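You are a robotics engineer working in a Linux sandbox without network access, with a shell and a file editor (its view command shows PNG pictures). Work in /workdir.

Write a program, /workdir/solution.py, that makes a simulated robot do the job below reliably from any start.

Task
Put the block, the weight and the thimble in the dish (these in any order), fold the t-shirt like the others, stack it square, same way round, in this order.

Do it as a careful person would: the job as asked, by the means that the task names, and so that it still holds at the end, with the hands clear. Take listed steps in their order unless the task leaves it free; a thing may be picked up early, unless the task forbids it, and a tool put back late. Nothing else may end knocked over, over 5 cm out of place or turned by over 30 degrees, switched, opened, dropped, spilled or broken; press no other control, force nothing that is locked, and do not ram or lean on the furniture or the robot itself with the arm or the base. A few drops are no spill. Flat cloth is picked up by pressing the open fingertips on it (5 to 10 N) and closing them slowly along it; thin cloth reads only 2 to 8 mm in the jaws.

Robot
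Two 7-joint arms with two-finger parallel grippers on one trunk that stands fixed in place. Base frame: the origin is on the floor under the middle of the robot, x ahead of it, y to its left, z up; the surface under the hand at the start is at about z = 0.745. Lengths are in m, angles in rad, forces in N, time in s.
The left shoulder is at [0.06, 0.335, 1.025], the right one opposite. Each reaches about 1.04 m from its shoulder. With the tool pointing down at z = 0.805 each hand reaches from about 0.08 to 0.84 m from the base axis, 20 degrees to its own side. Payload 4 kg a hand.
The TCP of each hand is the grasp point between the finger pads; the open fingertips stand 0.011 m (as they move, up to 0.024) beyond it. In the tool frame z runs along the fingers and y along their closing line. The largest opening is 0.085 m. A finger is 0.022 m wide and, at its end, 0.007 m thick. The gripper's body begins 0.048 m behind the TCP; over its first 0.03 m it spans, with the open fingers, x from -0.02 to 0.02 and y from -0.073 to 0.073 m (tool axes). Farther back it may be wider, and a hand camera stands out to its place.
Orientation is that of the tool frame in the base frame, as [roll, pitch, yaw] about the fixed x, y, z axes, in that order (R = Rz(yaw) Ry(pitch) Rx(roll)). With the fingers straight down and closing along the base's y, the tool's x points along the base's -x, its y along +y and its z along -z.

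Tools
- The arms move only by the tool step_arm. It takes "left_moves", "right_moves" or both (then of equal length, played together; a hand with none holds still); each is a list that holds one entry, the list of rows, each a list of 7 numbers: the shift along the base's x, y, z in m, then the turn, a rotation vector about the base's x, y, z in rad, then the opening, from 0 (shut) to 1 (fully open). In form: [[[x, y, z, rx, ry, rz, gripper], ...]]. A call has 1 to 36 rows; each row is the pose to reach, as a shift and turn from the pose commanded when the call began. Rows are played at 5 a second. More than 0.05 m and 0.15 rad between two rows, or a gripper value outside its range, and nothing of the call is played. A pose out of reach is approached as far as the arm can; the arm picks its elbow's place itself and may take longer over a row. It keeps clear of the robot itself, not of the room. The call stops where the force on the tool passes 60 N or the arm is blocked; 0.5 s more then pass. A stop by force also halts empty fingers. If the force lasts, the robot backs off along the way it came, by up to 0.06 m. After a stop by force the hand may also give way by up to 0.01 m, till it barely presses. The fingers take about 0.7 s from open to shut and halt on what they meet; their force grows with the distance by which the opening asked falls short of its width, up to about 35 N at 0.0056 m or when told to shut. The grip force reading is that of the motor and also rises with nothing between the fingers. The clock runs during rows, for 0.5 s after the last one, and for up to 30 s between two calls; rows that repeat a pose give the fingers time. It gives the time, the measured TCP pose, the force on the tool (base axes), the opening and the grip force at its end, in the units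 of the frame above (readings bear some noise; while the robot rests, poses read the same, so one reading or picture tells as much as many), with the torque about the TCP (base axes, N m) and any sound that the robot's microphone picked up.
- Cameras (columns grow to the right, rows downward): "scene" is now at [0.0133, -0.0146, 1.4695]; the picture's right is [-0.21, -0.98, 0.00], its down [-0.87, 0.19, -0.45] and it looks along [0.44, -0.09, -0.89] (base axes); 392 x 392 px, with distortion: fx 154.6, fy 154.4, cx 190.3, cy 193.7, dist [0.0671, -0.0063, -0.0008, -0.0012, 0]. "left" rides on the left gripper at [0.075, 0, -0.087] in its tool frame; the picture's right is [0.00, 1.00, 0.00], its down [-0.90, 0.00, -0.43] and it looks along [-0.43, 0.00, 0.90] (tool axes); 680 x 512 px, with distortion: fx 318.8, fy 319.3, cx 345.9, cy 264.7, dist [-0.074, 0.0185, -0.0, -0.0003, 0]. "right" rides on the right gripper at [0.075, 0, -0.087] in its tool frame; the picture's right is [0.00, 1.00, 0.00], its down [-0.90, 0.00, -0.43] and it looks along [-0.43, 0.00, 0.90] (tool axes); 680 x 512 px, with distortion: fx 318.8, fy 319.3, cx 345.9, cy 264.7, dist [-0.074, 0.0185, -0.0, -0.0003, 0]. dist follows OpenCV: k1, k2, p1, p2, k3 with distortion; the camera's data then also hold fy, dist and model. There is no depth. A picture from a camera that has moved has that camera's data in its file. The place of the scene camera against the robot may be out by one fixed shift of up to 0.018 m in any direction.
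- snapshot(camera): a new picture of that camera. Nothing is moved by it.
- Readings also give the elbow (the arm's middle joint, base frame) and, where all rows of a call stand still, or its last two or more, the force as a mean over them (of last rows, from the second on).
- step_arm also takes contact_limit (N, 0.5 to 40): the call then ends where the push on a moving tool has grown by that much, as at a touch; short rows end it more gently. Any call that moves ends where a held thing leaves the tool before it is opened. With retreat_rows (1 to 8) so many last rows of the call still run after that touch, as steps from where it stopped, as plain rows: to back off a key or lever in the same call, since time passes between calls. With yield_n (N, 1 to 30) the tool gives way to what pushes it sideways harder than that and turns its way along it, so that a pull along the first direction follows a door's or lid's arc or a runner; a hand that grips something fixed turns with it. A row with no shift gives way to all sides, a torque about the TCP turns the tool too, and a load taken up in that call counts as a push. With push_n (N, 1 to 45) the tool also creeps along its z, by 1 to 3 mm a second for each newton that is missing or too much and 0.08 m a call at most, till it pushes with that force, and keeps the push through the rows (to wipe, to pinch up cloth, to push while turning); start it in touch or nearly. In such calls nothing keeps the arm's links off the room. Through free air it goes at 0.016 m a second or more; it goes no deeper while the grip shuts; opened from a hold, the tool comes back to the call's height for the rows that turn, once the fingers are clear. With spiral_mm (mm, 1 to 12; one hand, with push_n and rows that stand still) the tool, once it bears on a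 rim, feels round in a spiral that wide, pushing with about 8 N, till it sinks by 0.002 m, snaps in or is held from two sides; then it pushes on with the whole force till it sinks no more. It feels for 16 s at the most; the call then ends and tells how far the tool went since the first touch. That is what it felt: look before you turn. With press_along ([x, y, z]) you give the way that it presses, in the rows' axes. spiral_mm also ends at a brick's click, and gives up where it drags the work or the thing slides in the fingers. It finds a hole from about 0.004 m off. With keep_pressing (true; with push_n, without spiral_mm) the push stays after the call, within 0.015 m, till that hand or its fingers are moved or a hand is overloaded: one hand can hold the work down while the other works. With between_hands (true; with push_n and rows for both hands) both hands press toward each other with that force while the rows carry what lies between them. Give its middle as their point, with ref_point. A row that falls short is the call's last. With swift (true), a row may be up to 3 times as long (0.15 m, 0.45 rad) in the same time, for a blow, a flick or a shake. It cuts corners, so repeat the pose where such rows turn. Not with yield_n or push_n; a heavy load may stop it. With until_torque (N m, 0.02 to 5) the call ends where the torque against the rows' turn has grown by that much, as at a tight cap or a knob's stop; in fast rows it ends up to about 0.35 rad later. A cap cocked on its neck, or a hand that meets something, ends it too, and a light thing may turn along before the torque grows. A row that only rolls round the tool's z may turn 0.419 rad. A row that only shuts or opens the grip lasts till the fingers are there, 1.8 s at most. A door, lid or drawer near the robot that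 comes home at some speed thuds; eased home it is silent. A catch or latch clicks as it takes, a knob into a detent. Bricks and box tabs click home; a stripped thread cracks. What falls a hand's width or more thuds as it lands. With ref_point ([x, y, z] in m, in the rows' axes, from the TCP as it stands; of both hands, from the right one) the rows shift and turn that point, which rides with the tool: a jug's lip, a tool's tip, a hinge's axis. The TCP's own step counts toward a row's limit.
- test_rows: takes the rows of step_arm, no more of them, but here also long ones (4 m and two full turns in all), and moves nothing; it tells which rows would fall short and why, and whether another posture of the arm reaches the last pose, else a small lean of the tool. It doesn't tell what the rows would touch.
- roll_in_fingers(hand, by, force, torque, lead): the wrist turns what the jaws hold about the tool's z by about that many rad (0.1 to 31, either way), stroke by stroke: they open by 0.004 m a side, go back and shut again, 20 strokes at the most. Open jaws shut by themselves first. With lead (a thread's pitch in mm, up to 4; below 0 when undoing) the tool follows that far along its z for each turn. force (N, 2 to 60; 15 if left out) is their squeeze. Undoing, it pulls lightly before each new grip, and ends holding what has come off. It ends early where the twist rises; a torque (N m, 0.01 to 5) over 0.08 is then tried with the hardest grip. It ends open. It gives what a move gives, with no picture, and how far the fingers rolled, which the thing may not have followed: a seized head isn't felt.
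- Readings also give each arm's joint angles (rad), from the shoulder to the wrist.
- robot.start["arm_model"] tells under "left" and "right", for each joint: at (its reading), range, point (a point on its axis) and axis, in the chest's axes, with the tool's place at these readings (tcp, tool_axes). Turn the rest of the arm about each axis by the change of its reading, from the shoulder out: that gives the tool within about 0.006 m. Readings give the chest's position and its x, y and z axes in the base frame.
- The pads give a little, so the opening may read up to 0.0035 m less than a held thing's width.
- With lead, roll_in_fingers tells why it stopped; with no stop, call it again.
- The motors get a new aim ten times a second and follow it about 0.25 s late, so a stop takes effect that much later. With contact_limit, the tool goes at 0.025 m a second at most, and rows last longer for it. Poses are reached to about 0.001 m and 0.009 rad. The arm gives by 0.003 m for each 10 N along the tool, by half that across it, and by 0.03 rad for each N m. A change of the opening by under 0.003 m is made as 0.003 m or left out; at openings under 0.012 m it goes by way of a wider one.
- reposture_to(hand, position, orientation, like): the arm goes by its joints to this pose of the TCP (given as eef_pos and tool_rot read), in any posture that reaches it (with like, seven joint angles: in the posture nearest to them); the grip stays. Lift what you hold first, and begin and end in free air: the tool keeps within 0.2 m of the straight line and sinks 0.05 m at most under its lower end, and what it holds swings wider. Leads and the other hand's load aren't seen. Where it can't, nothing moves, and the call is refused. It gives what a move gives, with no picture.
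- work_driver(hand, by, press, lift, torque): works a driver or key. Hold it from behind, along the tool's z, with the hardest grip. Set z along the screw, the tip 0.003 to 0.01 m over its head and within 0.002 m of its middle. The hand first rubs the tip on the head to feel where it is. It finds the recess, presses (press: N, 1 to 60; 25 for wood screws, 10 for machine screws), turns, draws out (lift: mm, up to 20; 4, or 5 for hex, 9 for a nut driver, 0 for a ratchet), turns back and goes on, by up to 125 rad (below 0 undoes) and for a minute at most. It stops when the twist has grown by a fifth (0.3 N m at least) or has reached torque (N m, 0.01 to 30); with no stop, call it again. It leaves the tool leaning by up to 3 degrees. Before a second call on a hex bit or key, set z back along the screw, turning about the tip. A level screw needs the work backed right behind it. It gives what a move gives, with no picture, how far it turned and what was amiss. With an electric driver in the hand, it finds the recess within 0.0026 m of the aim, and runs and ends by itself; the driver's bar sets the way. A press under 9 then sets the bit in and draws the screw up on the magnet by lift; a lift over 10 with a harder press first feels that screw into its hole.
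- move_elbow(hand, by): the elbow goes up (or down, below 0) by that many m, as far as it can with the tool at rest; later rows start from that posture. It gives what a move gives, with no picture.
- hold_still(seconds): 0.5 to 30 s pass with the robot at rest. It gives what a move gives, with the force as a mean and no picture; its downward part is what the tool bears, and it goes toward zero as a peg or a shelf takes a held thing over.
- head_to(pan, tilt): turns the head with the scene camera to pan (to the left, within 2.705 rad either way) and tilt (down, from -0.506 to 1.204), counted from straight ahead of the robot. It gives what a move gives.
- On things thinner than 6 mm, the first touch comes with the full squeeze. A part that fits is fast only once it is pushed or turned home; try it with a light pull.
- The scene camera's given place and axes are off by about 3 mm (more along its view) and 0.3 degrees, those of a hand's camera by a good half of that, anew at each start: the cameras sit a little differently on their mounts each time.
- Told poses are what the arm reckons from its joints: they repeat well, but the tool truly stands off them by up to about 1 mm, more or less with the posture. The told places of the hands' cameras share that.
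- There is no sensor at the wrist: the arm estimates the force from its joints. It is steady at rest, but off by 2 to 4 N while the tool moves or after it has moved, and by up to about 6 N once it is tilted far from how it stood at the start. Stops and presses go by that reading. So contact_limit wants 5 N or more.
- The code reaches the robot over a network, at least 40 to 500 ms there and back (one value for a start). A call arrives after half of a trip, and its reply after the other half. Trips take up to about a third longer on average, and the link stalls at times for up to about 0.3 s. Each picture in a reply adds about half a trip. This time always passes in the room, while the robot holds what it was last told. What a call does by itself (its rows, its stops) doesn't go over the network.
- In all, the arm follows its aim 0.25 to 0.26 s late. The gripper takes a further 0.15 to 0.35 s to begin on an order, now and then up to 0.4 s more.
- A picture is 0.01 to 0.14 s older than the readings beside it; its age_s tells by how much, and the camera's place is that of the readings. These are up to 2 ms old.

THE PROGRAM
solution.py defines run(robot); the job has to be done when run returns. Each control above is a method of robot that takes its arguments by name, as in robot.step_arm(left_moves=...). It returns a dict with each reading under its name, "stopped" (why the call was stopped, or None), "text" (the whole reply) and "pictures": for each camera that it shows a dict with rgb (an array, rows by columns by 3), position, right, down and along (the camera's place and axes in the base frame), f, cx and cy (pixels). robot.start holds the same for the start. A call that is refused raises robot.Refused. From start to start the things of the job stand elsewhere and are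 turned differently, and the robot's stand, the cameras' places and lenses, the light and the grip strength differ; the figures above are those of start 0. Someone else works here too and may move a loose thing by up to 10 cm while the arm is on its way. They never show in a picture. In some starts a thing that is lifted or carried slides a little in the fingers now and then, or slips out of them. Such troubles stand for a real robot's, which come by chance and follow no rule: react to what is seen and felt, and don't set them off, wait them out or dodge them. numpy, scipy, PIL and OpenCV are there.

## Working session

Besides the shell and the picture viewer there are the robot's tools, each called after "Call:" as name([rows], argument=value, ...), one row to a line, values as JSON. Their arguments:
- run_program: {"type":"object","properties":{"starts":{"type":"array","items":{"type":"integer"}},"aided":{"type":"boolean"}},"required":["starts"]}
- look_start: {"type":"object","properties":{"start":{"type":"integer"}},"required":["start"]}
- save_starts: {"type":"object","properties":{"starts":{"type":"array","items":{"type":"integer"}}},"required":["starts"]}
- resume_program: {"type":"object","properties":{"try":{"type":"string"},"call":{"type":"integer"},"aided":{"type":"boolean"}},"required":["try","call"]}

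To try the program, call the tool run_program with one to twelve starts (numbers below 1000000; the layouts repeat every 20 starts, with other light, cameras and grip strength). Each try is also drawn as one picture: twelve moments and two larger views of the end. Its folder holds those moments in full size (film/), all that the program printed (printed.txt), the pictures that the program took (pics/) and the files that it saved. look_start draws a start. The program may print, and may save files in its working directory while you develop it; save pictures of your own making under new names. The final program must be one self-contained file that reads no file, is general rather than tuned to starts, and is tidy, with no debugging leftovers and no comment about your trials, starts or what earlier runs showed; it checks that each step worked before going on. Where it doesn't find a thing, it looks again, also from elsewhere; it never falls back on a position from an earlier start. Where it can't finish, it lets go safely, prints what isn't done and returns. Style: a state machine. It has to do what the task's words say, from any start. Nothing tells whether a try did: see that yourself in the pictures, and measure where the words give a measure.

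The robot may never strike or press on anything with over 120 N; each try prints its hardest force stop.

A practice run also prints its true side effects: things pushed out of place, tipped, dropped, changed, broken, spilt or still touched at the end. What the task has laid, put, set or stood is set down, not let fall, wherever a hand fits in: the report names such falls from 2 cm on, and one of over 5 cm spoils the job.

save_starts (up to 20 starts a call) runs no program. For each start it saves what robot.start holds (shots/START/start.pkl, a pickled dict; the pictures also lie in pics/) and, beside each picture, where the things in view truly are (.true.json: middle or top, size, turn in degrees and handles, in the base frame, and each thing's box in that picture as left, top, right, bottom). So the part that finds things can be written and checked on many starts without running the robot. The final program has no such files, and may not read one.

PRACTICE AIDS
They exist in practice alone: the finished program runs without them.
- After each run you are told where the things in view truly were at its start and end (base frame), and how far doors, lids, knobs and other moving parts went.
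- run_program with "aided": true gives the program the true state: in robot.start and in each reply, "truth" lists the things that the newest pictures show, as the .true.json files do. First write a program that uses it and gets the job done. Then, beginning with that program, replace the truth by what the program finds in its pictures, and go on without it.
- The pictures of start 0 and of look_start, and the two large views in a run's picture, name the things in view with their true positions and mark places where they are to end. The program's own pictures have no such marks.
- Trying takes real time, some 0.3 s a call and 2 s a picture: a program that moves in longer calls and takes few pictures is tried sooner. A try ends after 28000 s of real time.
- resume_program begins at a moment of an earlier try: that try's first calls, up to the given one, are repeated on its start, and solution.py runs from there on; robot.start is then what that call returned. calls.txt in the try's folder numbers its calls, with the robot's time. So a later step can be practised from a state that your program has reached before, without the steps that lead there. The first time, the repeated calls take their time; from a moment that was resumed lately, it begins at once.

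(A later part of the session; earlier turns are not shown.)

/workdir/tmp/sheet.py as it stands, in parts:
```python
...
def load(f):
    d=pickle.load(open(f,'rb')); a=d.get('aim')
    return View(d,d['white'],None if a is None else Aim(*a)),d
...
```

```bash
cd /workdir; sed -n 900,1270p dev/core.py
```

```text
            hand, take, _ = self.plan_carry(thing, patch)
            self.park(OTHER[hand])
            self.arms.travel({hand: replace(take, gap=OPEN).backed_off(0.1)})
            view = self.arms.view(hand)
            if self.dish.distance(patch.centre) < 0.04:
                self.dish = refit_dish(view, self.dish) or self.dish
            seen = self.sight(thing, view, patch.centre)
            settled = seen and np.linalg.norm(seen.centre - patch.centre) < 0.02 and (
                abs(nearest_angle(seen.heading - patch.heading, 0, 180)) < 15)
            patch = self.places[thing] = seen or self.search(thing)
            if self.well_placed(thing, patch):
                return None
            carry = self.plan_carry(thing, patch)
            if settled and carry[0] == hand:
                return carry
        raise Trouble(f"the {thing.name} does not stay where it was seen")

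    def pick(self, thing, hand, take):
        """Grip the thing.  Returns by how much the fingers stayed higher than planned, as on the dish's rim."""
        arms = self.arms
        arms.go({hand: [take.backed_off(0.045)]}, rest=1)
        if not thing.oblong:
            seen = self.sight(thing, arms.view(hand), take.tip[:2])
            if seen is None or np.linalg.norm(seen.centre - take.tip[:2]) > 0.02:
                raise Trouble(f"the {thing.name} is no longer under the hand")
            take = take.shifted((seen.centre - take.tip[:2]) / 2)
        arms.move({hand: [take]}, step=0.01, contact_limit=10)
        high = arms.now(hand).tip[2] - take.tip[2]
        if high > (0.02 if self.dish.distance(take.tip[:2]) < 0.05 else 0.006):
            raise Trouble(f"the fingers met something on their way down to the {thing.name}")
        arms.set_gap({hand: 0.0})
        if not 0.4 * thing.width < arms.width(hand) < thing.width + 0.012:
            raise Trouble(f"the jaws did not close on the {thing.name}")
        return high

    def carry(self, thing, hand, path, **how):
        arms = self.arms
        arrived = arms.move({hand: path}, **how)
        if arms.width(hand) < 0.4 * thing.width or "left the tool" in str(arms.reading["stopped"]):
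            self.places[thing] = replace(self.places[thing], centre=arms.now(hand).tip[:2])
            raise Trouble(f"the {thing.name} slipped out of the fingers")
        if not arrived and "contact_limit" not in how:
            raise Trouble(f"the hand was stopped with the {thing.name} in it")

    def place(self, thing, hand, leave):
        """Carry the thing low, so that a slip does little harm, and set it down in the dish."""
        arms = self.arms
        way = np.linspace(arms.now(hand).tip[:2], leave.tip[:2], 30)
        lift = max([RIM - CLOTH + 0.014] + [other.height + 0.006 for other, patch in self.others(thing).items()
                                            if patch.distance(way[2:-2]).min() < thing.length / 2])
        path = [arms.now(hand).shifted(z=lift), leave.shifted(z=lift)]
        slot = self.dish.local(leave.tip[:2])
        for _ in range(4):
            self.carry(thing, hand, path, step=0.03, rest=1)
            dish = refit_dish(arms.view(hand), self.dish)
            if dish is None:
                raise Trouble("the dish is not under the hand", redo=self.seek_dish)
            shift = dish.point(*slot) - leave.tip[:2]
            leave = leave.shifted(shift, yaw=leave.yaw + dish.heading - self.dish.heading)
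            self.dish, path = dish, [leave.shifted(z=lift)]
            if np.linalg.norm(shift) < 0.015:
                break
        self.carry(thing, hand, path, rest=1)
        self.carry(thing, hand, [leave.shifted(z=-0.006)], step=0.005, contact_limit=6)
        arms.set_gap({hand: arms.width(hand) + 0.009})
        self.places[thing] = thing.at(leave.tip[:2], dish.heading)
        arms.go({hand: [arms.now(hand).backed_off(0.05)]}, step=0.02)

    def seek_dish(self):
        self.look_at_dish(self.dish.centre if self.dish else self.shirt.point(-0.1, 0.3))
        return self.clear_thing

    def clear_thing(self):
        thing = self.waiting[0]
        if carry := self.approach(thing):
            hand, take, leave = carry
            high = self.pick(thing, hand, take)
            self.place(thing, hand, leave.shifted(z=max(high, 0.0)))
        self.waiting.pop(0)
        return self.clear_thing if self.waiting else self.check_dish

    def check_dish(self):
        view = self.look_at_dish(self.dish.centre)
        for thing in THINGS:
            self.places[thing] = self.sight(thing, view, self.places[thing].centre) or self.search(thing)
        self.waiting = [thing for thing in THINGS if not self.in_dish(thing, self.places[thing])]
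        if self.waiting:
            raise Trouble(f"the {self.waiting[0].name} is not well inside the dish", redo=self.clear_thing)
        return self.fold_left

    # -- folding

    def pinch(self, pinches):
        """Pinch up the cloth's edge with both hands.  Returns the pinches as they were made."""
        arms = self.arms
        arms.travel({hand: pinch.aim.backed_off(0.05) for hand, pinch in pinches.items()})
        for hand, pinch in pinches.items():
            plan = Plan(arms.view(hand), pinch.edge, pinch.height, 0.05, 0.0007)
            edge, _ = fit_edge(plan.xy[plan.cloth], pinch.edge, pinch.outward, 0.014)
            if np.linalg.norm(edge - pinch.edge) > 0.014:
                raise Trouble("the cloth's edge is not where it was")
            pinches[hand] = replace(pinch, edge=edge)
        arms.go({hand: [pinch.aim.backed_off(0.015), pinch.aim] for hand, pinch in pinches.items()}, step=0.02)
        arms.press(pinches, 7)
        # The inner finger stays on its spot while the outer one scoops up the edge.
        arms.move({hand: [arms.now(hand).shifted(-unit(pinch.outward) * (pinch.pose.gap / 2 - 0.002), gap=0.0)]
                   for hand, pinch in pinches.items()}, rows=6, rest=1, push_n=7)
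        if any(arms.width(hand) < pinch.thinnest for hand, pinch in pinches.items()):
            self.release({hand: unit(pinch.outward) * 0.02 for hand, pinch in pinches.items()}, rise=0.004)
            raise Trouble("a pinch did not catch all layers of the cloth")
        return pinches

    def draw(self, paths, **how):
        """Move both hands with the cloth in them."""
        arrived = self.arms.move(paths, **how)
        if any(self.arms.width(hand) < 0.0005 for hand in paths):
            raise Trouble("the cloth slipped out of the fingers")
        if not arrived:
            raise Trouble("the hands were stopped with the cloth in them")

    def release(self, strokes, rise=0.0):
        """Open a little and stroke outward, so that the pinched bit unrolls and lies flat."""
        arms = self.arms
        gaps = {hand: max(0.013, arms.width(hand) + 0.008) for hand in strokes}
        arms.set_gap(gaps, rest=2)
        arms.go({hand: [arms.now(hand).shifted(stroke, rise, gap=gaps[hand] + 0.014)]
                 for hand, stroke in strokes.items()}, step=0.012)
        arms.go({hand: [arms.now(hand).shifted(stroke / 4, 0.05)] for hand, stroke in strokes.items()})

    def fold_side(self, side, points):
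        """Fold one side in: its own hand takes the cuff, the other hand the corner of the hem."""
        sign, other = SIDE[side], OTHER[side]
        flank = Flank.find(points, sign, self.shirt.heading)
        if flank is None:
            return
        if self.body_width is None:
            self.body_width = (flank.hem_corner - extreme(points, flank.heading - 135 * sign)) @ unit(flank.heading + 90 * sign)
        outward = flank.heading + 90 * sign
        out = unit(outward)
        spine = flank.hem_corner - out * self.body_width / 2
        cuff_yaw = nearest_angle(flank.cuff_outward - 90 * sign, 0)
        pinches = self.pinch({
            side: Pinch(flank.cuff, flank.cuff_outward, 0.04,
                        Aim(None, cuff_yaw, unit(cuff_yaw) * 8, 0.046).tipped(flank.cuff_outward + 180, 2.5), 0.0008),
            other: Pinch(flank.hem_corner + 0.02 * unit(flank.heading), outward, 0.031,
                         Aim(None, flank.heading, -out * 3, 0.036), 0.0008)})
        end_yaw = flank.heading - 0.8 * (cuff_yaw - flank.heading)
        ends = {side: Aim(None, end_yaw, unit(end_yaw) * 12, 0.0), other: Aim(None, flank.heading, out * 10, 0.0)}
        creases = {side: FOLDED_WIDTH / 2 + 0.009, other: FOLDED_WIDTH / 2 - 0.001}
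        heights = {side: 0.015 if side == "left" else 0.026, other: 0.012}
        paths = {}
        for hand, pinch in pinches.items():
            radius = (pinch.inner - spine) @ out - creases[hand]
            start = replace(self.arms.now(hand), tip=at_height(pinch.inner, CLOTH))
            end = reachable(hand, replace(ends[hand], tip=at_height(pinch.inner - 2 * radius * out, CLOTH)))
            # A path close to a triangle leaves the flap hanging slack, so the shirt stays put.
            paths[hand] = [start.toward(end, t).shifted(
                z=radius * (0.65 * (1 - abs(2 * t - 1)) + 0.25 * np.sin(np.pi * t))
                + max(0.012 * min(1, 4 * t), heights[hand] * t ** 2)).on_corner()
                for t in np.linspace(0, 1, 17)[1:]]
        self.draw(paths)
        self.release({side: unit(2 * flank.heading - flank.cuff_outward) * 0.052, other: -out * 0.025})
        self.shirt = replace(self.shirt, centre=spine + unit(flank.heading) * self.shirt.length / 2,
                             heading=flank.heading)

    def fold_left(self):
        self.fold_side("left", self.look_at_spread_shirt()[1])
        return self.shift_shirt

    def slide(self, paths, force):
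        """Press on the cloth at the first aim of each path and take it along over the table."""
        arms = self.arms
        arms.travel({hand: path[0].shifted(z=0.04) for hand, path in paths.items()})
        arms.go({hand: path[:1] for hand, path in paths.items()}, step=0.02)
        arms.press(paths, force)
        arms.move({hand: [replace(aim, tip=at_height(aim.tip, arms.now(hand).tip[2])) for aim in path[1:]]
                   for hand, path in paths.items()}, step=0.015, rest=1, push_n=force)
        arms.go({hand: [arms.now(hand).shifted(z=0.06)] for hand in paths})

    def shift_shirt(self):
        """Slide the shirt to where both hands reach its hem and its other side well."""
        hem = self.shirt.point(-self.shirt.length / 2)
        room = self.dish.centre[1] - self.dish.width / 2 - hem[1] - FOLDED_WIDTH / 2 - 0.025
        shift = np.array([max(0.0, 0.36 - hem[0]), np.clip(-0.07 - hem[1], 0.0, max(room, 0.0))])
        if np.linalg.norm(shift) > 0.03:
            self.park("left")
            starts = {hand: Aim.upright(self.shirt.point(along, 0.0), TABLE - 0.007, self.shirt.heading + 90 * SIDE[hand])
                      for hand, along in (("left", -0.13), ("right", 0.105))}
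            self.slide({hand: [start, start.shifted(shift)] for hand, start in starts.items()}, 5)
            self.shirt = replace(self.shirt, centre=self.shirt.centre + shift)
            self.park(*SIDE)
        return self.fold_right

    def fold_right(self):
        _, points = self.look_at_spread_shirt()
        if Flank.find(points, SIDE["left"], self.shirt.heading):
            raise Trouble("the left sleeve did not stay folded in", redo=self.fold_left)
        self.fold_side("right", points)
        return self.fold_half

    def look_at_folded(self, height):
        """The strip or packet on the table, as a rectangle and as points."""
        self.park("left")
        for _ in range(3):
            view = self.arms.look_down("right", self.shirt.centre, 0.24, -90)
            plan = Plan(view, self.shirt.centre, height, 0.4)
            part = plan.cloth_at(self.shirt.centre)
            self.shirt = fit_patch(plan.xy[part], self.shirt.heading)
            if plan.whole(part):
                return plan.xy[part]
        raise Trouble("the whole t-shirt does not come into view")

    def pinch_end(self, points, outward, hold, bite, thickness, thinnest):
        """Take one end of the strip or packet with both hands.  Returns the hold as made, and its middle."""
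        patch = self.shirt
        gap = bite + 0.008
        tilt = -np.sign(unit(outward) @ patch.ahead) * np.degrees(thickness / gap)
        middle, outward = fit_edge(points, patch.centre, outward, 0.4 * patch.width)
        heading = nearest_angle(outward, patch.heading, 180)
        across = unit(heading + 90)
        pinches = self.pinch({hand: Pinch(middle + across * sign * hold.half_span, outward, bite,
                                          edge_aim(hand, None, heading, hold.yaw[hand], hold.inward[hand], tilt, gap),
                                          thinnest, CLOTH + thickness) for hand, sign in SIDE.items()})
        left, right = (self.arms.now(hand).tip[:2] for hand in SIDE)
        inner = np.mean([pinch.inner for pinch in pinches.values()], axis=0)
        return (replace(hold, half_span=(left - right) @ across / 2),
                inner + across * (((left + right) / 2 - inner) @ across))

    def fold_half(self):
        """Bring the hem up to the collar."""
        points = self.look_at_folded(CLOTH + 0.002)
        strip = self.shirt
        if strip.width > FOLDED_WIDTH + 0.04:
            raise Trouble("the right side did not stay folded in", redo=self.fold_right)
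        if strip.length < FOLDED_LENGTH + 0.05:
            return self.turn_packet
        bite = 0.046
        hold = EdgeHold(0.355 * strip.width, {"left": 90, "right": -90}, {"left": 22, "right": 22})
        hold, middle = self.pinch_end(points, strip.heading + 180, hold, bite, 0.003, 0.0035)
        crease = strip.length - FOLDED_LENGTH
        radius = crease - bite

        def station(along, z, pitch):
            return middle + along * strip.ahead, CLOTH + z, strip.heading, pitch

        # Lifting back toward the robot drags the collar within reach.
        back = min(0.0, 0.37 - middle[0])
        self.draw(hold.paths([station(0.003, 0.05, 4), station(back, radius, 4)]), step=0.02, rest=2)
        plan = Plan(self.arms.view("right"), middle + 0.3 * strip.ahead, CLOTH, 0.25)
        lying = plan.xy[plan.cloth_at(middle + 0.28 * strip.ahead, 0.005)]
        collar = np.percentile((lying - middle) @ strip.ahead, 99.97)
        fold = collar - strip.length + crease
        self.draw(hold.paths([station(fold, radius + 0.004, -3), station(fold + 0.6 * radius, 0.55 * radius, -9),
                              station(fold + radius - 0.008, 0.018, -12)]), step=0.02, rest=2)
        self.release({hand: strip.ahead * 0.065 for hand in SIDE}, rise=-0.003)
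        self.shirt = replace(strip, centre=middle + strip.ahead * (fold + collar) / 2, length=collar - fold)
        return self.turn_packet

    def turn_packet(self):
        """Turn the packet half round on the table, so that its fold is at the far end."""
        self.look_at_folded(TABLE + 0.012)
        packet = self.shirt
        if packet.length > FOLDED_LENGTH + 0.05:
            raise Trouble("the t-shirt did not stay folded in half", redo=self.fold_half)
        self.folded = True
        start = Aim.upright(packet.point(-0.01), TABLE - 0.006, packet.heading - 90)
        goal = np.array([0.5, min(packet.centre[1], self.dish.centre[1] - self.dish.width / 2 - 0.16)])
        clear = replace(start, tip=at_height((start.tip[0], goal[1]), TABLE))
        self.slide({"right": [start, clear, Aim.upright(goal, TABLE, -271)]}, 7)
        self.shirt = replace(packet, centre=goal - [0.01, 0], heading=0.0)
        return self.ease_pile

    # -- stacking

    def look_at_pile(self):
        self.park("left")
        near = self.pile.centre if self.pile else self.shirt.point(0, -0.35)
        for offset in ((0, 0), (0, 0), (0, 0), (0.15, 0), (-0.15, 0)):
            view = self.arms.look_down("right", near + offset, 0.27, -90)
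            plan = Plan(view, near + offset, TABLE + 0.036, 0.3, 0.001)
            for part in plan.blobs(plan.cloth, 0.003, 0.012):
                if self.shirt.distance(plan.xy[part].mean(axis=0)) > 0.03:
                    pile = fit_patch(plan.xy[part], 0.0)
                    if plan.whole(part) and np.linalg.norm(pile.centre - near - offset) < 0.025:
                        self.pile = pile
                        return
                    near = pile.centre
        raise Trouble("the pile is not in sight")

    def ease_pile(self):
        """If the left hand cannot reach well past the pile, push the pile's far end a little toward it."""
        arms = self.arms
        for _ in range(3):
            self.look_at_pile()
            pile = self.pile
            home = self.pile_home = self.pile_home or pile
            goals = [pile] + [goal for goal in (pile.turned(angle, -0.1) for angle in range(3, 21))
                              if goal.heading - home.heading < 20 and np.linalg.norm(goal.centre - home.centre) < 0.035]
            goal = next((goal for goal in goals if Laying.reach(goal) >= 0.036), goals[-1])
            if goal is pile:
                break
            side = -(pile.width + FINGER_WIDTH) / 2 - 0.006
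            start, end = (Aim.upright(patch.point(0.075, across), TABLE + 0.006, patch.heading - 90, 0.0)
                          for patch, across in ((pile, side - 0.012), (goal, side)))
            arms.travel({"right": start.shifted(z=0.06)})
            if not arms.move({"right": [start]}, step=0.01, contact_limit=8):
                raise Trouble("the fingers met something beside the pile")
            arms.go({"right": [end, end.shifted(-0.012 * goal.aside)]}, step=0.006)
        else:
            self.look_at_pile()
        return self.stack

    def slant_on_pile(self):
        """By how much the far end of the packet, still held, is turned against the pile."""
        slants = []
        for hand in SIDE:
            plan = Plan(self.arms.view(hand), self.pile.point(0.1), PILE_TOP + 0.014, 0.17, 0.001)
            points = plan.xy[plan.cloth_at(self.pile.point(0.06), 0.005)]
            slants.append(fit_edge(points, self.pile.centre, self.pile.heading, 0.075)[1] - self.pile.heading)
        return np.mean(slants)

    def stack(self):
        """Take the packet up by its fold and lay it on the pile, anew if it comes to lie askew."""
        points = self.look_at_folded(TABLE + 0.012)
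        packet, pile = self.shirt, self.pile
        if max(abs(packet.length - FOLDED_LENGTH), abs(packet.width - FOLDED_WIDTH)) > 0.04:
            self.folded = False
            raise Unfinished("the folded t-shirt is out of shape")
        beyond = pile.length / 2 + Laying.reach(pile)
        if beyond < 0:
            raise Unfinished("the pile is out of the left hand's reach")
        hold, middle = self.pinch_end(points, packet.heading, Laying.hold_for(pile, beyond),
                                      Laying.BITE, 0.0063, 0.005)
        laying = Laying(hold, packet, middle, replace(pile, centre=pile.point(0, packet.local(middle)[1])))
        self.draw(laying.lift(), step=0.025)
        self.draw(laying.carry(), step=0.025, rest=3)
        for tries_left in (2, 1, 0):
            self.draw(laying.lower(), step=0.02, rest=1)
            self.draw(laying.wipe(), step=0.015, rest=2)
            slant = self.slant_on_pile()
            if abs(slant) < 5 or not tries_left:
                break
            self.draw(laying.peel(), step=0.02, rest=4)
            laying.uneven += 1.4 * hold.half_span * np.radians(np.clip(slant, -12, 12))
        return self.leave_packet

    def leave_packet(self):
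        if min(self.arms.width(hand) for hand in SIDE) < 0.012:
            self.release({hand: -self.pile.ahead * (Laying.BITE + 0.01) for hand in SIDE}, rise=-0.004)
        return self.check_stack

    def check_stack(self):
        self.park("left")
        view = self.arms.look_down("right", self.pile.centre, 0.29, self.pile.heading - 90)
        plan = Plan(view, self.pile.centre, PILE_TOP + 0.015, 0.3, 0.001)
        outline = self.pile.local(plan.xy[plan.cloth_at(self.pile.centre)])
        overhang = np.abs(np.percentile(outline, [0.1, 99.9], axis=0)) - [self.pile.length / 2, self.pile.width / 2]
        if np.abs(overhang).max() > 0.025:
            raise Unfinished(f"an edge lies {np.abs(overhang).max() * 100:.1f} cm off the pile's")
        self.stacked = True


def run(robot):
    job = Job(robot)
    try:
        job.run(job.survey)
    except Unfinished as reason:
        job.let_go()
        print(f"Stopped because {reason}. Not done: {'; '.join(job.not_done())}.")
```

Call:
run_program(starts=[0,1,2,3,4,6,8,9,10,11,13,14], aided=true)

```text
start 0: the program ran to its end; ended at 116 s after 75 calls; force stops 0; side effects: none; picture: runs/030_start0/film.png
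truly, at the start (base frame, m): block middle [0.377, -0.117, 0.766], turned -87.0 degrees; dish top [0.397, 0.173, 0.749], turned -90.0 degrees; weight middle [0.507, -0.207, 0.765], turned 90.0 degrees; thimble middle [0.487, -0.025, 0.761], turned 93.0 degrees; yellow t-shirt middle [0.518, -0.117, 0.747], its own corners (two of the hem, then the upper outer ends) [[0.287, -0.283, 0.747], [0.287, 0.05, 0.747], [0.633, 0.136, 0.748], [0.633, -0.369, 0.748]], the middle of its top edge [0.721, -0.117, 0.747], 100% lying open; dish middle [0.397, 0.173, 0.755], turned -90.0 degrees; folded yellow t-shirt middle [0.424, -0.479, 0.776], turned -98.0 degrees; folded yellow t-shirt middle [0.434, -0.482, 0.755], turned -100.0 degrees
truly, at the end (base frame, m): block middle [0.39, 0.195, 0.766], turned 179.0 degrees; dish top [0.397, 0.173, 0.749], turned -90.0 degrees; weight middle [0.36, 0.135, 0.766], turned -97.0 degrees; thimble middle [0.445, 0.143, 0.761], turned 97.0 degrees; yellow t-shirt middle [0.518, -0.117, 0.747], its own corners (two of the hem, then the upper outer ends) [[0.287, -0.283, 0.747], [0.288, 0.05, 0.747], [0.633, 0.136, 0.748], [0.633, -0.369, 0.748]], the middle of its top edge [0.721, -0.117, 0.747], 100% lying open; dish middle [0.397, 0.173, 0.755], turned -90.0 degrees; folded yellow t-shirt middle [0.424, -0.479, 0.776], turned -98.0 degrees; folded yellow t-shirt middle [0.434, -0.482, 0.755], turned -100.0 degrees
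[drop block 0.03] clear_thing: the block slipped out of the fingers
[drop weight 0.05] clear_thing: the weight slipped out of the fingers
[drop thimble 0.0] clear_thing: the thimble slipped out of the fingers
end c75 real=174

start 1: the program ran to its end; ended at 144 s after 92 calls; force stops 0; side effects: none; picture: runs/030_start1/film.png
truly, at the start (base frame, m): block middle [0.327, -0.217, 0.766], turned -87.0 degrees; dish top [0.347, 0.073, 0.749], turned -90.0 degrees; weight middle [0.457, -0.307, 0.765], turned 90.0 degrees; thimble middle [0.437, -0.127, 0.761], turned 90.0 degrees; yellow t-shirt middle [0.468, -0.217, 0.747], its own corners (two of the hem, then the upper outer ends) [[0.237, -0.384, 0.747], [0.237, -0.051, 0.747], [0.583, 0.035, 0.748], [0.583, -0.469, 0.748]], the middle of its top edge [0.671, -0.217, 0.747], 100% lying open; folded yellow t-shirt middle [0.392, -0.597, 0.776], turned -80.0 degrees; folded yellow t-shirt middle [0.403, -0.585, 0.755], turned -83.0 degrees; dish middle [0.347, 0.073, 0.755], turned -90.0 degrees
truly, at the end (base frame, m): block middle [0.339, 0.089, 0.766], turned -180.0 degrees; dish top [0.347, 0.07, 0.749], turned -89.0 degrees; weight middle [0.313, 0.03, 0.767], turned 174.0 degrees; thimble middle [0.395, 0.037, 0.758], turned -169.0 degrees; yellow t-shirt middle [0.468, -0.217, 0.747], its own corners (two of the hem, then the upper outer ends) [[0.237, -0.384, 0.747], [0.237, -0.05, 0.747], [0.583, 0.036, 0.747], [0.583, -0.47, 0.747]], the middle of its top edge [0.671, -0.217, 0.747], 100% lying open; dish middle [0.347, 0.07, 0.755], turned -89.0 degrees; folded yellow t-shirt middle [0.392, -0.597, 0.776], turned -80.0 degrees; folded yellow t-shirt middle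 [0.403, -0.585, 0.755], turned -83.0 degrees
[drop block 0.03] clear_thing: the block slipped out of the fingers
[drop weight 0.03] clear_thing: the weight slipped out of the fingers
[drop thimble 0.05] clear_thing: the thimble slipped out of the fingers
end c92 real=242

start 2: the program ran to its end; ended at 92 s after 60 calls; force stops 0; side effects: none; picture: runs/030_start2/film.png
truly, at the start (base frame, m): block middle [0.327, -0.067, 0.766], turned -87.0 degrees; dish top [0.347, 0.223, 0.749], turned -90.0 degrees; weight middle [0.457, -0.157, 0.765], turned 90.0 degrees; thimble middle [0.438, 0.024, 0.761], turned 101.0 degrees; yellow t-shirt middle [0.468, -0.067, 0.747], its own corners (two of the hem, then the upper outer ends) [[0.237, -0.233, 0.747], [0.236, 0.1, 0.747], [0.583, 0.186, 0.748], [0.583, -0.319, 0.748]], the middle of its top edge [0.671, -0.067, 0.747], 100% lying open; dish middle [0.347, 0.223, 0.755], turned -90.0 degrees; folded yellow t-shirt middle [0.361, -0.462, 0.776], turned -93.0 degrees; folded yellow t-shirt middle [0.371, -0.461, 0.755], turned -95.0 degrees
truly, at the end (base frame, m): block middle [0.344, 0.243, 0.766], turned -179.0 degrees; dish top [0.347, 0.223, 0.749], turned -90.0 degrees; weight middle [0.307, 0.192, 0.767], turned 94.0 degrees; thimble middle [0.395, 0.189, 0.761], turned 101.0 degrees; yellow t-shirt middle [0.468, -0.067, 0.747], its own corners (two of the hem, then the upper outer ends) [[0.237, -0.233, 0.747], [0.237, 0.1, 0.747], [0.583, 0.186, 0.748], [0.583, -0.319, 0.748]], the middle of its top edge [0.671, -0.067, 0.747], 100% lying open; dish middle [0.347, 0.223, 0.755], turned -90.0 degrees; folded yellow t-shirt middle [0.361, -0.462, 0.776], turned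 -93.0 degrees; folded yellow t-shirt middle [0.371, -0.461, 0.755], turned -95.0 degrees
[drop block 0.0] clear_thing: the block slipped out of the fingers
[drop weight 0.09] clear_thing: the weight slipped out of the fingers
end c60 real=142

start 3: the program ran to its end; ended at 111 s after 72 calls; force stops 0; side effects: none; picture: runs/030_start3/film.png
truly, at the start (base frame, m): block middle [0.327, -0.117, 0.766], turned -87.0 degrees; dish top [0.347, 0.173, 0.749], turned -90.0 degrees; weight middle [0.449, -0.206, 0.765], turned 87.0 degrees; thimble middle [0.437, -0.027, 0.761], turned 90.0 degrees; yellow t-shirt middle [0.468, -0.117, 0.747], its own corners (two of the hem, then the upper outer ends) [[0.237, -0.284, 0.747], [0.237, 0.049, 0.747], [0.583, 0.135, 0.748], [0.583, -0.369, 0.748]], the middle of its top edge [0.671, -0.117, 0.747], 100% lying open; dish middle [0.347, 0.173, 0.755], turned -90.0 degrees; folded yellow t-shirt middle [0.428, -0.522, 0.776], turned -64.0 degrees; folded yellow t-shirt middle [0.434, -0.517, 0.755], turned -66.0 degrees
truly, at the end (base frame, m): block middle [0.344, 0.192, 0.766], turned 180.0 degrees; dish top [0.347, 0.173, 0.749], turned -90.0 degrees; weight middle [0.31, 0.131, 0.766], turned -77.0 degrees; thimble middle [0.397, 0.141, 0.761], turned 89.0 degrees; yellow t-shirt middle [0.468, -0.117, 0.747], its own corners (two of the hem, then the upper outer ends) [[0.237, -0.284, 0.747], [0.237, 0.05, 0.747], [0.583, 0.136, 0.748], [0.583, -0.37, 0.748]], the middle of its top edge [0.671, -0.117, 0.747], 100% lying open; dish middle [0.347, 0.173, 0.755], turned -90.0 degrees; folded yellow t-shirt middle [0.428, -0.522, 0.776], turned -64.0 degrees; folded yellow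 t-shirt middle [0.434, -0.517, 0.755], turned -66.0 degrees
[drop weight 0.04] clear_thing: the weight slipped out of the fingers
[drop thimble 0.075] clear_thing: the thimble slipped out of the fingers
end c72 real=176

start 4: the program ran to its end; ended at 156 s after 84 calls; force stops 0; side effects: weight was let fall 3 cm into its place; picture: runs/030_start4/film.png
truly, at the start (base frame, m): block middle [0.477, -0.067, 0.766], turned -87.0 degrees; dish top [0.497, 0.223, 0.749], turned -90.0 degrees; weight middle [0.602, -0.155, 0.765], turned 89.0 degrees; thimble middle [0.586, 0.024, 0.761], turned 91.0 degrees; yellow t-shirt middle [0.618, -0.067, 0.747], its own corners (two of the hem, then the upper outer ends) [[0.387, -0.234, 0.747], [0.387, 0.099, 0.747], [0.733, 0.185, 0.748], [0.733, -0.319, 0.748]], the middle of its top edge [0.821, -0.067, 0.747], 100% lying open; folded yellow t-shirt middle [0.504, -0.412, 0.776], turned -81.0 degrees; folded yellow t-shirt middle [0.516, -0.401, 0.755], turned -84.0 degrees; dish middle [0.497, 0.223, 0.755], turned -90.0 degrees
truly, at the end (base frame, m): block middle [0.503, 0.243, 0.766], turned 2.0 degrees; dish top [0.497, 0.223, 0.749], turned -90.0 degrees; weight middle [0.458, 0.194, 0.767], turned 87.0 degrees; thimble middle [0.543, 0.187, 0.758], turned -56.0 degrees; yellow t-shirt middle [0.618, -0.067, 0.747], its own corners (two of the hem, then the upper outer ends) [[0.387, -0.234, 0.747], [0.387, 0.099, 0.747], [0.733, 0.185, 0.748], [0.733, -0.319, 0.748]], the middle of its top edge [0.821, -0.067, 0.747], 100% lying open; dish middle [0.497, 0.223, 0.755], turned -90.0 degrees; folded yellow t-shirt middle [0.504, -0.412, 0.776], turned -81.0 degrees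; folded yellow t-shirt middle [0.516, -0.401, 0.755], turned -84.0 degrees
[drop block 0.03] clear_thing: the block slipped out of the fingers
[drop weight 0.0] clear_thing: the weight slipped out of the fingers
[drop thimble 0.04] clear_thing: the thimble slipped out of the fingers
clear_thing: the jaws did not close on the thimble
end c84 real=210

start 6: the program ran to its end; ended at 146 s after 85 calls; force stops 0; side effects: none; picture: runs/030_start6/film.png
truly, at the start (base frame, m): block middle [0.332, -0.068, 0.766], turned -91.0 degrees; dish top [0.347, 0.223, 0.749], turned -90.0 degrees; weight middle [0.457, -0.157, 0.765], turned 90.0 degrees; thimble middle [0.437, 0.023, 0.761], turned 90.0 degrees; yellow t-shirt middle [0.468, -0.067, 0.747], its own corners (two of the hem, then the upper outer ends) [[0.237, -0.233, 0.747], [0.236, 0.1, 0.747], [0.583, 0.186, 0.748], [0.583, -0.319, 0.748]], the middle of its top edge [0.671, -0.067, 0.747], 100% lying open; dish middle [0.347, 0.223, 0.755], turned -90.0 degrees; folded yellow t-shirt middle [0.34, -0.43, 0.776], turned -91.0 degrees; folded yellow t-shirt middle [0.35, -0.428, 0.755], turned -94.0 degrees
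truly, at the end (base frame, m): block middle [0.341, 0.241, 0.766], turned -180.0 degrees; dish top [0.347, 0.223, 0.749], turned -90.0 degrees; weight middle [0.313, 0.194, 0.767], turned 98.0 degrees; thimble middle [0.396, 0.188, 0.761], turned 166.0 degrees; yellow t-shirt middle [0.468, -0.067, 0.747], its own corners (two of the hem, then the upper outer ends) [[0.237, -0.233, 0.747], [0.237, 0.1, 0.747], [0.583, 0.186, 0.748], [0.583, -0.319, 0.748]], the middle of its top edge [0.671, -0.067, 0.747], 100% lying open; dish middle [0.347, 0.223, 0.755], turned -90.0 degrees; folded yellow t-shirt middle [0.34, -0.43, 0.776], turned -91.0 degrees; folded yellow t-shirt middle [0.35, -0.428, 0.755], turned -94.0 degrees
[drop block 0.03] clear_thing: the block slipped out of the fingers
[drop weight 0.075] clear_thing: the weight slipped out of the fingers
[drop thimble 0.04] clear_thing: the thimble slipped out of the fingers
end c85 real=214

start 8: the program ran to its end; ended at 119 s after 64 calls; force stops 0; side effects: none; picture: runs/030_start8/film.png
truly, at the start (base frame, m): block middle [0.427, -0.217, 0.766], turned -87.0 degrees; dish top [0.447, 0.073, 0.749], turned -90.0 degrees; weight middle [0.55, -0.308, 0.765], turned 91.0 degrees; thimble middle [0.537, -0.127, 0.761], turned 90.0 degrees; yellow t-shirt middle [0.568, -0.217, 0.747], its own corners (two of the hem, then the upper outer ends) [[0.337, -0.383, 0.747], [0.337, -0.05, 0.747], [0.683, 0.036, 0.748], [0.683, -0.469, 0.748]], the middle of its top edge [0.771, -0.217, 0.747], 100% lying open; dish middle [0.447, 0.073, 0.755], turned -90.0 degrees; folded yellow t-shirt middle [0.458, -0.605, 0.776], turned -84.0 degrees; folded yellow t-shirt middle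 [0.47, -0.596, 0.755], turned -86.0 degrees
truly, at the end (base frame, m): block middle [0.441, 0.096, 0.766], turned 180.0 degrees; dish top [0.447, 0.073, 0.749], turned -90.0 degrees; weight middle [0.408, 0.05, 0.767], turned 92.0 degrees; thimble middle [0.504, 0.053, 0.761], turned -85.0 degrees; yellow t-shirt middle [0.568, -0.217, 0.747], its own corners (two of the hem, then the upper outer ends) [[0.337, -0.383, 0.747], [0.337, -0.05, 0.747], [0.683, 0.036, 0.748], [0.683, -0.469, 0.748]], the middle of its top edge [0.771, -0.217, 0.747], 100% lying open; dish middle [0.447, 0.073, 0.755], turned -90.0 degrees; folded yellow t-shirt middle [0.458, -0.605, 0.776], turned -84.0 degrees; folded yellow t-shirt middle [0.47, -0.596, 0.755], turned -86.0 degrees
[drop block 0.03] clear_thing: the block slipped out of the fingers
[drop thimble 0.03] clear_thing: the thimble slipped out of the fingers
end c64 real=171

start 9: the program ran to its end; ended at 108 s after 63 calls; force stops 0; side effects: none; picture: runs/030_start9/film.png
truly, at the start (base frame, m): block middle [0.377, -0.067, 0.766], turned -87.0 degrees; dish top [0.397, 0.223, 0.749], turned -90.0 degrees; weight middle [0.507, -0.157, 0.765], turned 90.0 degrees; thimble middle [0.487, 0.023, 0.761], turned 90.0 degrees; yellow t-shirt middle [0.518, -0.067, 0.747], its own corners (two of the hem, then the upper outer ends) [[0.287, -0.233, 0.747], [0.286, 0.1, 0.747], [0.633, 0.186, 0.748], [0.633, -0.319, 0.748]], the middle of its top edge [0.721, -0.067, 0.747], 100% lying open; dish middle [0.397, 0.223, 0.755], turned -90.0 degrees; folded yellow t-shirt middle [0.47, -0.442, 0.776], turned -92.0 degrees; folded yellow t-shirt middle [0.48, -0.441, 0.755], turned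 -94.0 degrees
truly, at the end (base frame, m): block middle [0.399, 0.252, 0.766], turned -172.0 degrees; dish top [0.39, 0.229, 0.749], turned -84.0 degrees; weight middle [0.355, 0.194, 0.767], turned 85.0 degrees; thimble middle [0.452, 0.186, 0.761], turned 80.0 degrees; yellow t-shirt middle [0.518, -0.067, 0.747], its own corners (two of the hem, then the upper outer ends) [[0.287, -0.233, 0.747], [0.286, 0.1, 0.747], [0.633, 0.186, 0.748], [0.633, -0.319, 0.748]], the middle of its top edge [0.721, -0.067, 0.747], 100% lying open; dish middle [0.39, 0.229, 0.755], turned -84.0 degrees; folded yellow t-shirt middle [0.47, -0.442, 0.776], turned -92.0 degrees; folded yellow t-shirt middle [0.48, -0.441, 0.755], turned -94.0 degrees
[drop block 0.05] clear_thing: the block slipped out of the fingers
[drop weight 0.0] clear_thing: the weight slipped out of the fingers
[drop thimble 0.015] clear_thing: the thimble slipped out of the fingers
end c63 real=158

start 10: the program ran to its end; ended at 223 s after 141 calls; force stops 0; side effects: hem weight on the floor; hem thimble on the floor; tool dish was pushed out of place; hem weight is still touched; hem thimble was dropped, not set down; tool dish was dropped, not set down; picture: runs/030_start10/film.png
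truly, at the start (base frame, m): block middle [0.477, -0.167, 0.766], turned -87.0 degrees; dish top [0.497, 0.123, 0.749], turned -90.0 degrees; weight middle [0.607, -0.257, 0.765], turned 90.0 degrees; thimble middle [0.587, -0.077, 0.761], turned 90.0 degrees; yellow t-shirt middle [0.618, -0.167, 0.747], its own corners (two of the hem, then the upper outer ends) [[0.387, -0.333, 0.747], [0.387, 0.0, 0.747], [0.733, 0.086, 0.748], [0.733, -0.419, 0.748]], the middle of its top edge [0.821, -0.167, 0.747], 100% lying open; dish middle [0.497, 0.123, 0.755], turned -90.0 degrees; folded yellow t-shirt middle [0.595, -0.56, 0.776], turned -108.0 degrees; folded yellow t-shirt middle [0.604, -0.558, 0.755], turned -111.0 degrees
truly, at the end (base frame, m): block middle [0.475, -0.008, 0.026], turned 130.0 degrees; dish top [0.441, -0.023, 0.004], turned -141.0 degrees; yellow t-shirt middle [0.625, -0.171, 0.748], its own corners (two of the hem, then the upper outer ends) [[0.387, -0.325, 0.747], [0.496, -0.127, 0.764], [0.733, 0.086, 0.748], [0.733, -0.419, 0.747]], the middle of its top edge [0.821, -0.167, 0.747], 94% lying open; folded yellow t-shirt middle [0.595, -0.56, 0.776], turned -108.0 degrees; folded yellow t-shirt middle [0.604, -0.558, 0.755], turned -111.0 degrees
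[drop block 0.03] clear_thing: the block slipped out of the fingers
[drop weight 0.015] clear_thing: the weight slipped out of the fingers
[drop thimble 0.05] clear_thing: the thimble slipped out of the fingers
check_dish: the dish is not in sight
check_dish: the dish is not in sight
check_dish: the dish is not in sight
check_dish: the dish is not in sight
check_dish: the dish is not in sight
check_dish: the dish is not in sight
Stopped because the dish is not in sight. Not done: the t-shirt is not folded; the t-shirt is not stacked square on the pile.
end c141 real=359

start 11: the program ran to its end; ended at 93 s after 60 calls; force stops 0; side effects: block was let fall 3 cm into its place; picture: runs/030_start11/film.png
truly, at the start (base frame, m): block middle [0.377, -0.067, 0.766], turned -87.0 degrees; dish top [0.397, 0.223, 0.749], turned -90.0 degrees; weight middle [0.507, -0.157, 0.765], turned 90.0 degrees; thimble middle [0.487, 0.023, 0.761], turned 90.0 degrees; yellow t-shirt middle [0.518, -0.067, 0.747], its own corners (two of the hem, then the upper outer ends) [[0.287, -0.233, 0.747], [0.286, 0.1, 0.747], [0.633, 0.186, 0.748], [0.633, -0.319, 0.748]], the middle of its top edge [0.721, -0.067, 0.747], 100% lying open; dish middle [0.397, 0.223, 0.755], turned -90.0 degrees; folded yellow t-shirt middle [0.466, -0.462, 0.776], turned -92.0 degrees; folded yellow t-shirt middle [0.476, -0.461, 0.755], turned -94.0 degrees
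truly, at the end (base frame, m): block middle [0.395, 0.244, 0.766], turned -180.0 degrees; dish top [0.397, 0.223, 0.749], turned -90.0 degrees; weight middle [0.359, 0.194, 0.767], turned 93.0 degrees; thimble middle [0.445, 0.192, 0.761], turned 89.0 degrees; yellow t-shirt middle [0.518, -0.067, 0.747], its own corners (two of the hem, then the upper outer ends) [[0.287, -0.233, 0.747], [0.286, 0.1, 0.747], [0.633, 0.186, 0.748], [0.633, -0.319, 0.748]], the middle of its top edge [0.721, -0.067, 0.747], 100% lying open; dish middle [0.397, 0.223, 0.755], turned -90.0 degrees; folded yellow t-shirt middle [0.466, -0.462, 0.776], turned -92.0 degrees; folded yellow t-shirt middle [0.476, -0.461, 0.755], turned -94.0 degrees
[drop block 0.0] clear_thing: the block slipped out of the fingers
[drop weight 0.075] clear_thing: the weight slipped out of the fingers
end c60 real=155

start 13: the program ran to its end; ended at 123 s after 75 calls; force stops 0; side effects: none; picture: runs/030_start13/film.png
truly, at the start (base frame, m): block middle [0.377, -0.067, 0.766], turned -87.0 degrees; dish top [0.397, 0.223, 0.749], turned -90.0 degrees; weight middle [0.507, -0.157, 0.765], turned 90.0 degrees; thimble middle [0.487, 0.023, 0.761], turned 90.0 degrees; yellow t-shirt middle [0.518, -0.067, 0.747], its own corners (two of the hem, then the upper outer ends) [[0.287, -0.233, 0.747], [0.286, 0.1, 0.747], [0.633, 0.186, 0.748], [0.633, -0.319, 0.748]], the middle of its top edge [0.721, -0.067, 0.747], 100% lying open; folded yellow t-shirt middle [0.402, -0.447, 0.776], turned -89.0 degrees; folded yellow t-shirt middle [0.412, -0.443, 0.755], turned -92.0 degrees; dish middle [0.397, 0.223, 0.755], turned -90.0 degrees
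truly, at the end (base frame, m): block middle [0.392, 0.229, 0.766], turned 180.0 degrees; dish top [0.401, 0.211, 0.749], turned -89.0 degrees; weight middle [0.364, 0.168, 0.766], turned -50.0 degrees; thimble middle [0.449, 0.179, 0.761], turned 89.0 degrees; yellow t-shirt middle [0.518, -0.067, 0.747], its own corners (two of the hem, then the upper outer ends) [[0.287, -0.233, 0.747], [0.288, 0.1, 0.747], [0.633, 0.186, 0.748], [0.633, -0.319, 0.747]], the middle of its top edge [0.721, -0.067, 0.747], 100% lying open; dish middle [0.401, 0.211, 0.755], turned -89.0 degrees; folded yellow t-shirt middle [0.402, -0.447, 0.776], turned -89.0 degrees; folded yellow t-shirt middle [0.412, -0.443, 0.755], turned -92.0 degrees
[drop block 0.09] clear_thing: the block slipped out of the fingers
[drop weight 0.05] clear_thing: the weight slipped out of the fingers
end c75 real=231

start 14: the program ran to its end; ended at 148 s after 87 calls; force stops 0; side effects: none; picture: runs/030_start14/film.png
truly, at the start (base frame, m): block middle [0.477, -0.167, 0.766], turned -87.0 degrees; dish top [0.497, 0.123, 0.749], turned -90.0 degrees; weight middle [0.61, -0.254, 0.765], turned 89.0 degrees; thimble middle [0.587, -0.077, 0.761], turned 90.0 degrees; yellow t-shirt middle [0.618, -0.167, 0.747], its own corners (two of the hem, then the upper outer ends) [[0.387, -0.333, 0.747], [0.387, 0.0, 0.747], [0.733, 0.086, 0.748], [0.733, -0.419, 0.748]], the middle of its top edge [0.821, -0.167, 0.747], 100% lying open; dish middle [0.497, 0.123, 0.755], turned -90.0 degrees; folded yellow t-shirt middle [0.581, -0.546, 0.776], turned -94.0 degrees; folded yellow t-shirt middle [0.591, -0.547, 0.755], turned -97.0 degrees
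truly, at the end (base frame, m): block middle [0.492, 0.145, 0.766], turned 180.0 degrees; dish top [0.497, 0.123, 0.749], turned -90.0 degrees; weight middle [0.457, 0.093, 0.767], turned 86.0 degrees; thimble middle [0.545, 0.09, 0.761], turned -91.0 degrees; yellow t-shirt middle [0.618, -0.167, 0.747], its own corners (two of the hem, then the upper outer ends) [[0.387, -0.333, 0.747], [0.387, 0.0, 0.747], [0.733, 0.086, 0.748], [0.733, -0.419, 0.748]], the middle of its top edge [0.821, -0.167, 0.747], 100% lying open; dish middle [0.497, 0.123, 0.755], turned -90.0 degrees; folded yellow t-shirt middle [0.581, -0.546, 0.776], turned -94.0 degrees; folded yellow t-shirt middle [0.591, -0.547, 0.755], turned -97.0 degrees
[drop block 0.04] clear_thing: the block slipped out of the fingers
[drop weight 0.09] clear_thing: the weight slipped out of the fingers
[drop thimble 0.04] clear_thing: the thimble slipped out of the fingers
end c87 real=212
```

```bash
cd /workdir; ls runs/030_start10 runs/030_start10/film | head -120; cut -c1-220 runs/030_start10/calls.txt | sed -n 50,100p; cat tmp/raw.py
```

```text
runs/030_start10:
calls.txt
film
film.png
pics
printed.txt
s_000_survey.pk
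s_006_seek_dish.pk
s_009_clear_thing.pk
s_020_clear_thing.pk
s_033_clear_thing.pk
s_046_clear_thing.pk
s_051_clear_thing.pk
s_063_clear_thing.pk
s_081_check_dish.pk
s_091_check_dish.pk
s_101_check_dish.pk
s_111_check_dish.pk
s_121_check_dish.pk
s_131_check_dish.pk
solution.py
v00_survey_scene.pkl
v01_survey_left.pkl
v02_survey_right.pkl
v03_survey_right.pkl
v04_seek_dish_left.pkl
v05_clear_thing_left.pkl
v06_clear_thing_left.pkl
v07_clear_thing_left.pkl
v08_clear_thing_left.pkl
v09_clear_thing_right.pkl
v10_clear_thing_right.pkl
v11_clear_thing_left.pkl
v12_clear_thing_left.pkl
v13_clear_thing_left.pkl
v14_clear_thing_left.pkl
v15_clear_thing_left.pkl
v16_clear_thing_left.pkl
v17_clear_thing_left.pkl
v18_clear_thing_left.pkl
v19_clear_thing_left.pkl
v20_clear_thing_left.pkl
v21_check_dish_left.pkl
v22_check_dish_left.pkl
v23_check_dish_left.pkl
v24_check_dish_left.pkl
v25_check_dish_left.pkl
v26_check_dish_left.pkl
v27_check_dish_left.pkl
v28_check_dish_left.pkl
v29_check_dish_left.pkl
v30_check_dish_left.pkl
v31_check_dish_left.pkl
v32_check_dish_left.pkl
v33_check_dish_left.pkl
v34_check_dish_left.pkl
v35_check_dish_left.pkl
v36_check_dish_left.pkl
v37_check_dish_left.pkl
v38_check_dish_left.pkl
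v39_check_dish_left.pkl
v40_check_dish_left.pkl
v41_check_dish_left.pkl
v42_check_dish_left.pkl
v43_check_dish_left.pkl
v44_check_dish_left.pkl
v45_check_dish_left.pkl
v46_check_dish_left.pkl
v47_check_dish_left.pkl
v48_check_dish_left.pkl
v49_check_dish_left.pkl
v50_check_dish_left.pkl

runs/030_start10/film:
00_0s.png
01_13s.png
02_26s.png
03_47s.png
04_63s.png
05_83s.png
06_97s.png
07_116s.png
08_142s.png
09_172s.png
10_195s.png
11_223s.png
50 88.4 s step_arm
51 88.5 s snapshot
52 91.2 s step_arm
53 91.4 s snapshot
54 93.0 s step_arm
55 93.2 s snapshot
56 96.7 s step_arm
57 99.3 s step_arm
58 101.4 s step_arm
59 103.0 s step_arm
60 104.1 s step_arm
61 105.8 s step_arm
62 106.8 s step_arm
63 107.8 s step_arm
64 109.3 s step_arm
65 109.4 s snapshot
66 113.2 s step_arm
67 113.3 s snapshot
68 116.0 s step_arm
69 122.0 s step_arm
70 125.7 s step_arm
71 125.8 s snapshot
72 127.8 s step_arm
73 128.0 s snapshot
74 130.0 s step_arm
75 130.2 s snapshot
76 131.9 s step_arm
77 132.1 s snapshot
78 133.7 s step_arm
79 135.9 s step_arm
80 137.9 s step_arm
81 139.2 s step_arm
82 142.4 s step_arm
83 142.6 s snapshot
84 144.3 s step_arm
85 144.4 s snapshot
86 146.9 s step_arm
87 147.1 s snapshot
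88 149.7 s step_arm
89 149.9 s snapshot
90 153.3 s step_arm
91 153.5 s snapshot
92 156.3 s step_arm
93 156.5 s snapshot
94 158.2 s step_arm
95 158.3 s snapshot
96 160.8 s step_arm
97 161.0 s snapshot
98 163.7 s step_arm
99 163.8 s snapshot
100 167.4 s step_arm
import sys; sys.path.insert(0,'/workdir/tmp')
from sheet import *
ims=[]
for f in sys.argv[1:]:
    im=cv2.resize(load(f)[1]['rgb'][:,:,::-1],(476,358)).copy(); cv2.putText(im,f[5:],(5,14),0,0.45,(255,0,0)); ims.append(im)
tile(ims,4)
```

View /workdir/runs/030_start10/film.png

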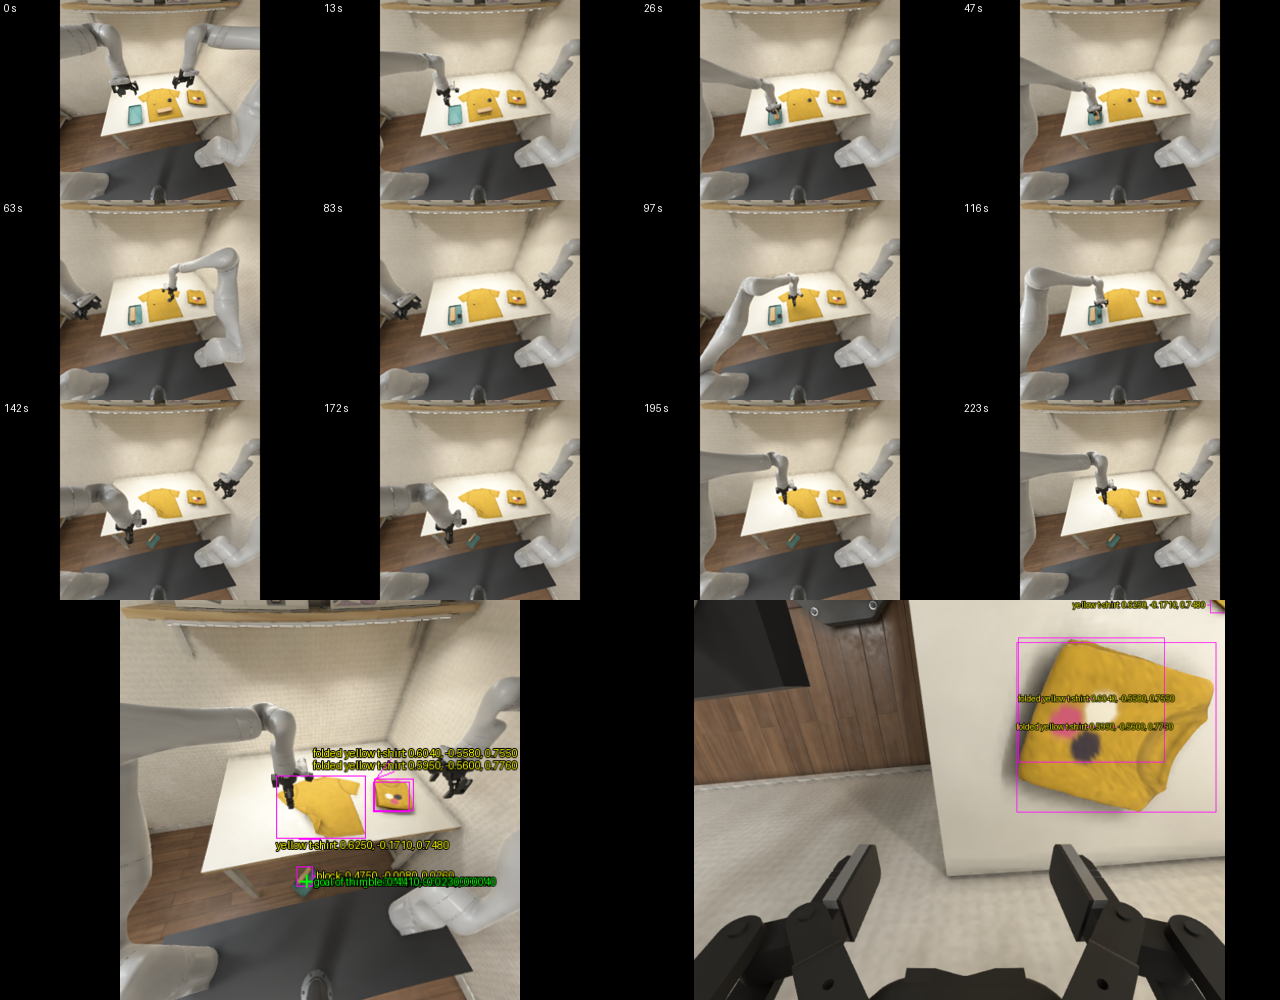

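```bash
cd /workdir; python tmp/raw.py runs/030_start10/v1[3-9]* runs/030_start10/v20* ; python - <<'E'
import pickle,glob,numpy as np
np.set_printoptions(precision=3,suppress=True)
for f in sorted(glob.glob('runs/030_start10/v1[1-9]*')+glob.glob('runs/030_start10/v20*')):
    d=pickle.load(open(f,'rb'))
    print(f[17:],d['call'],d['aim'],[(o['name'],np.round(o.get('middle',o.get('top')),3)) for o in d['truth'] if o['name'] in('thimble','dish')])
E
```

```text
Traceback (most recent call last):
  File "<stdin>", line 5, in <module>
TypeError: unsupported operand type(s) for *: 'NoneType' and 'float'
```

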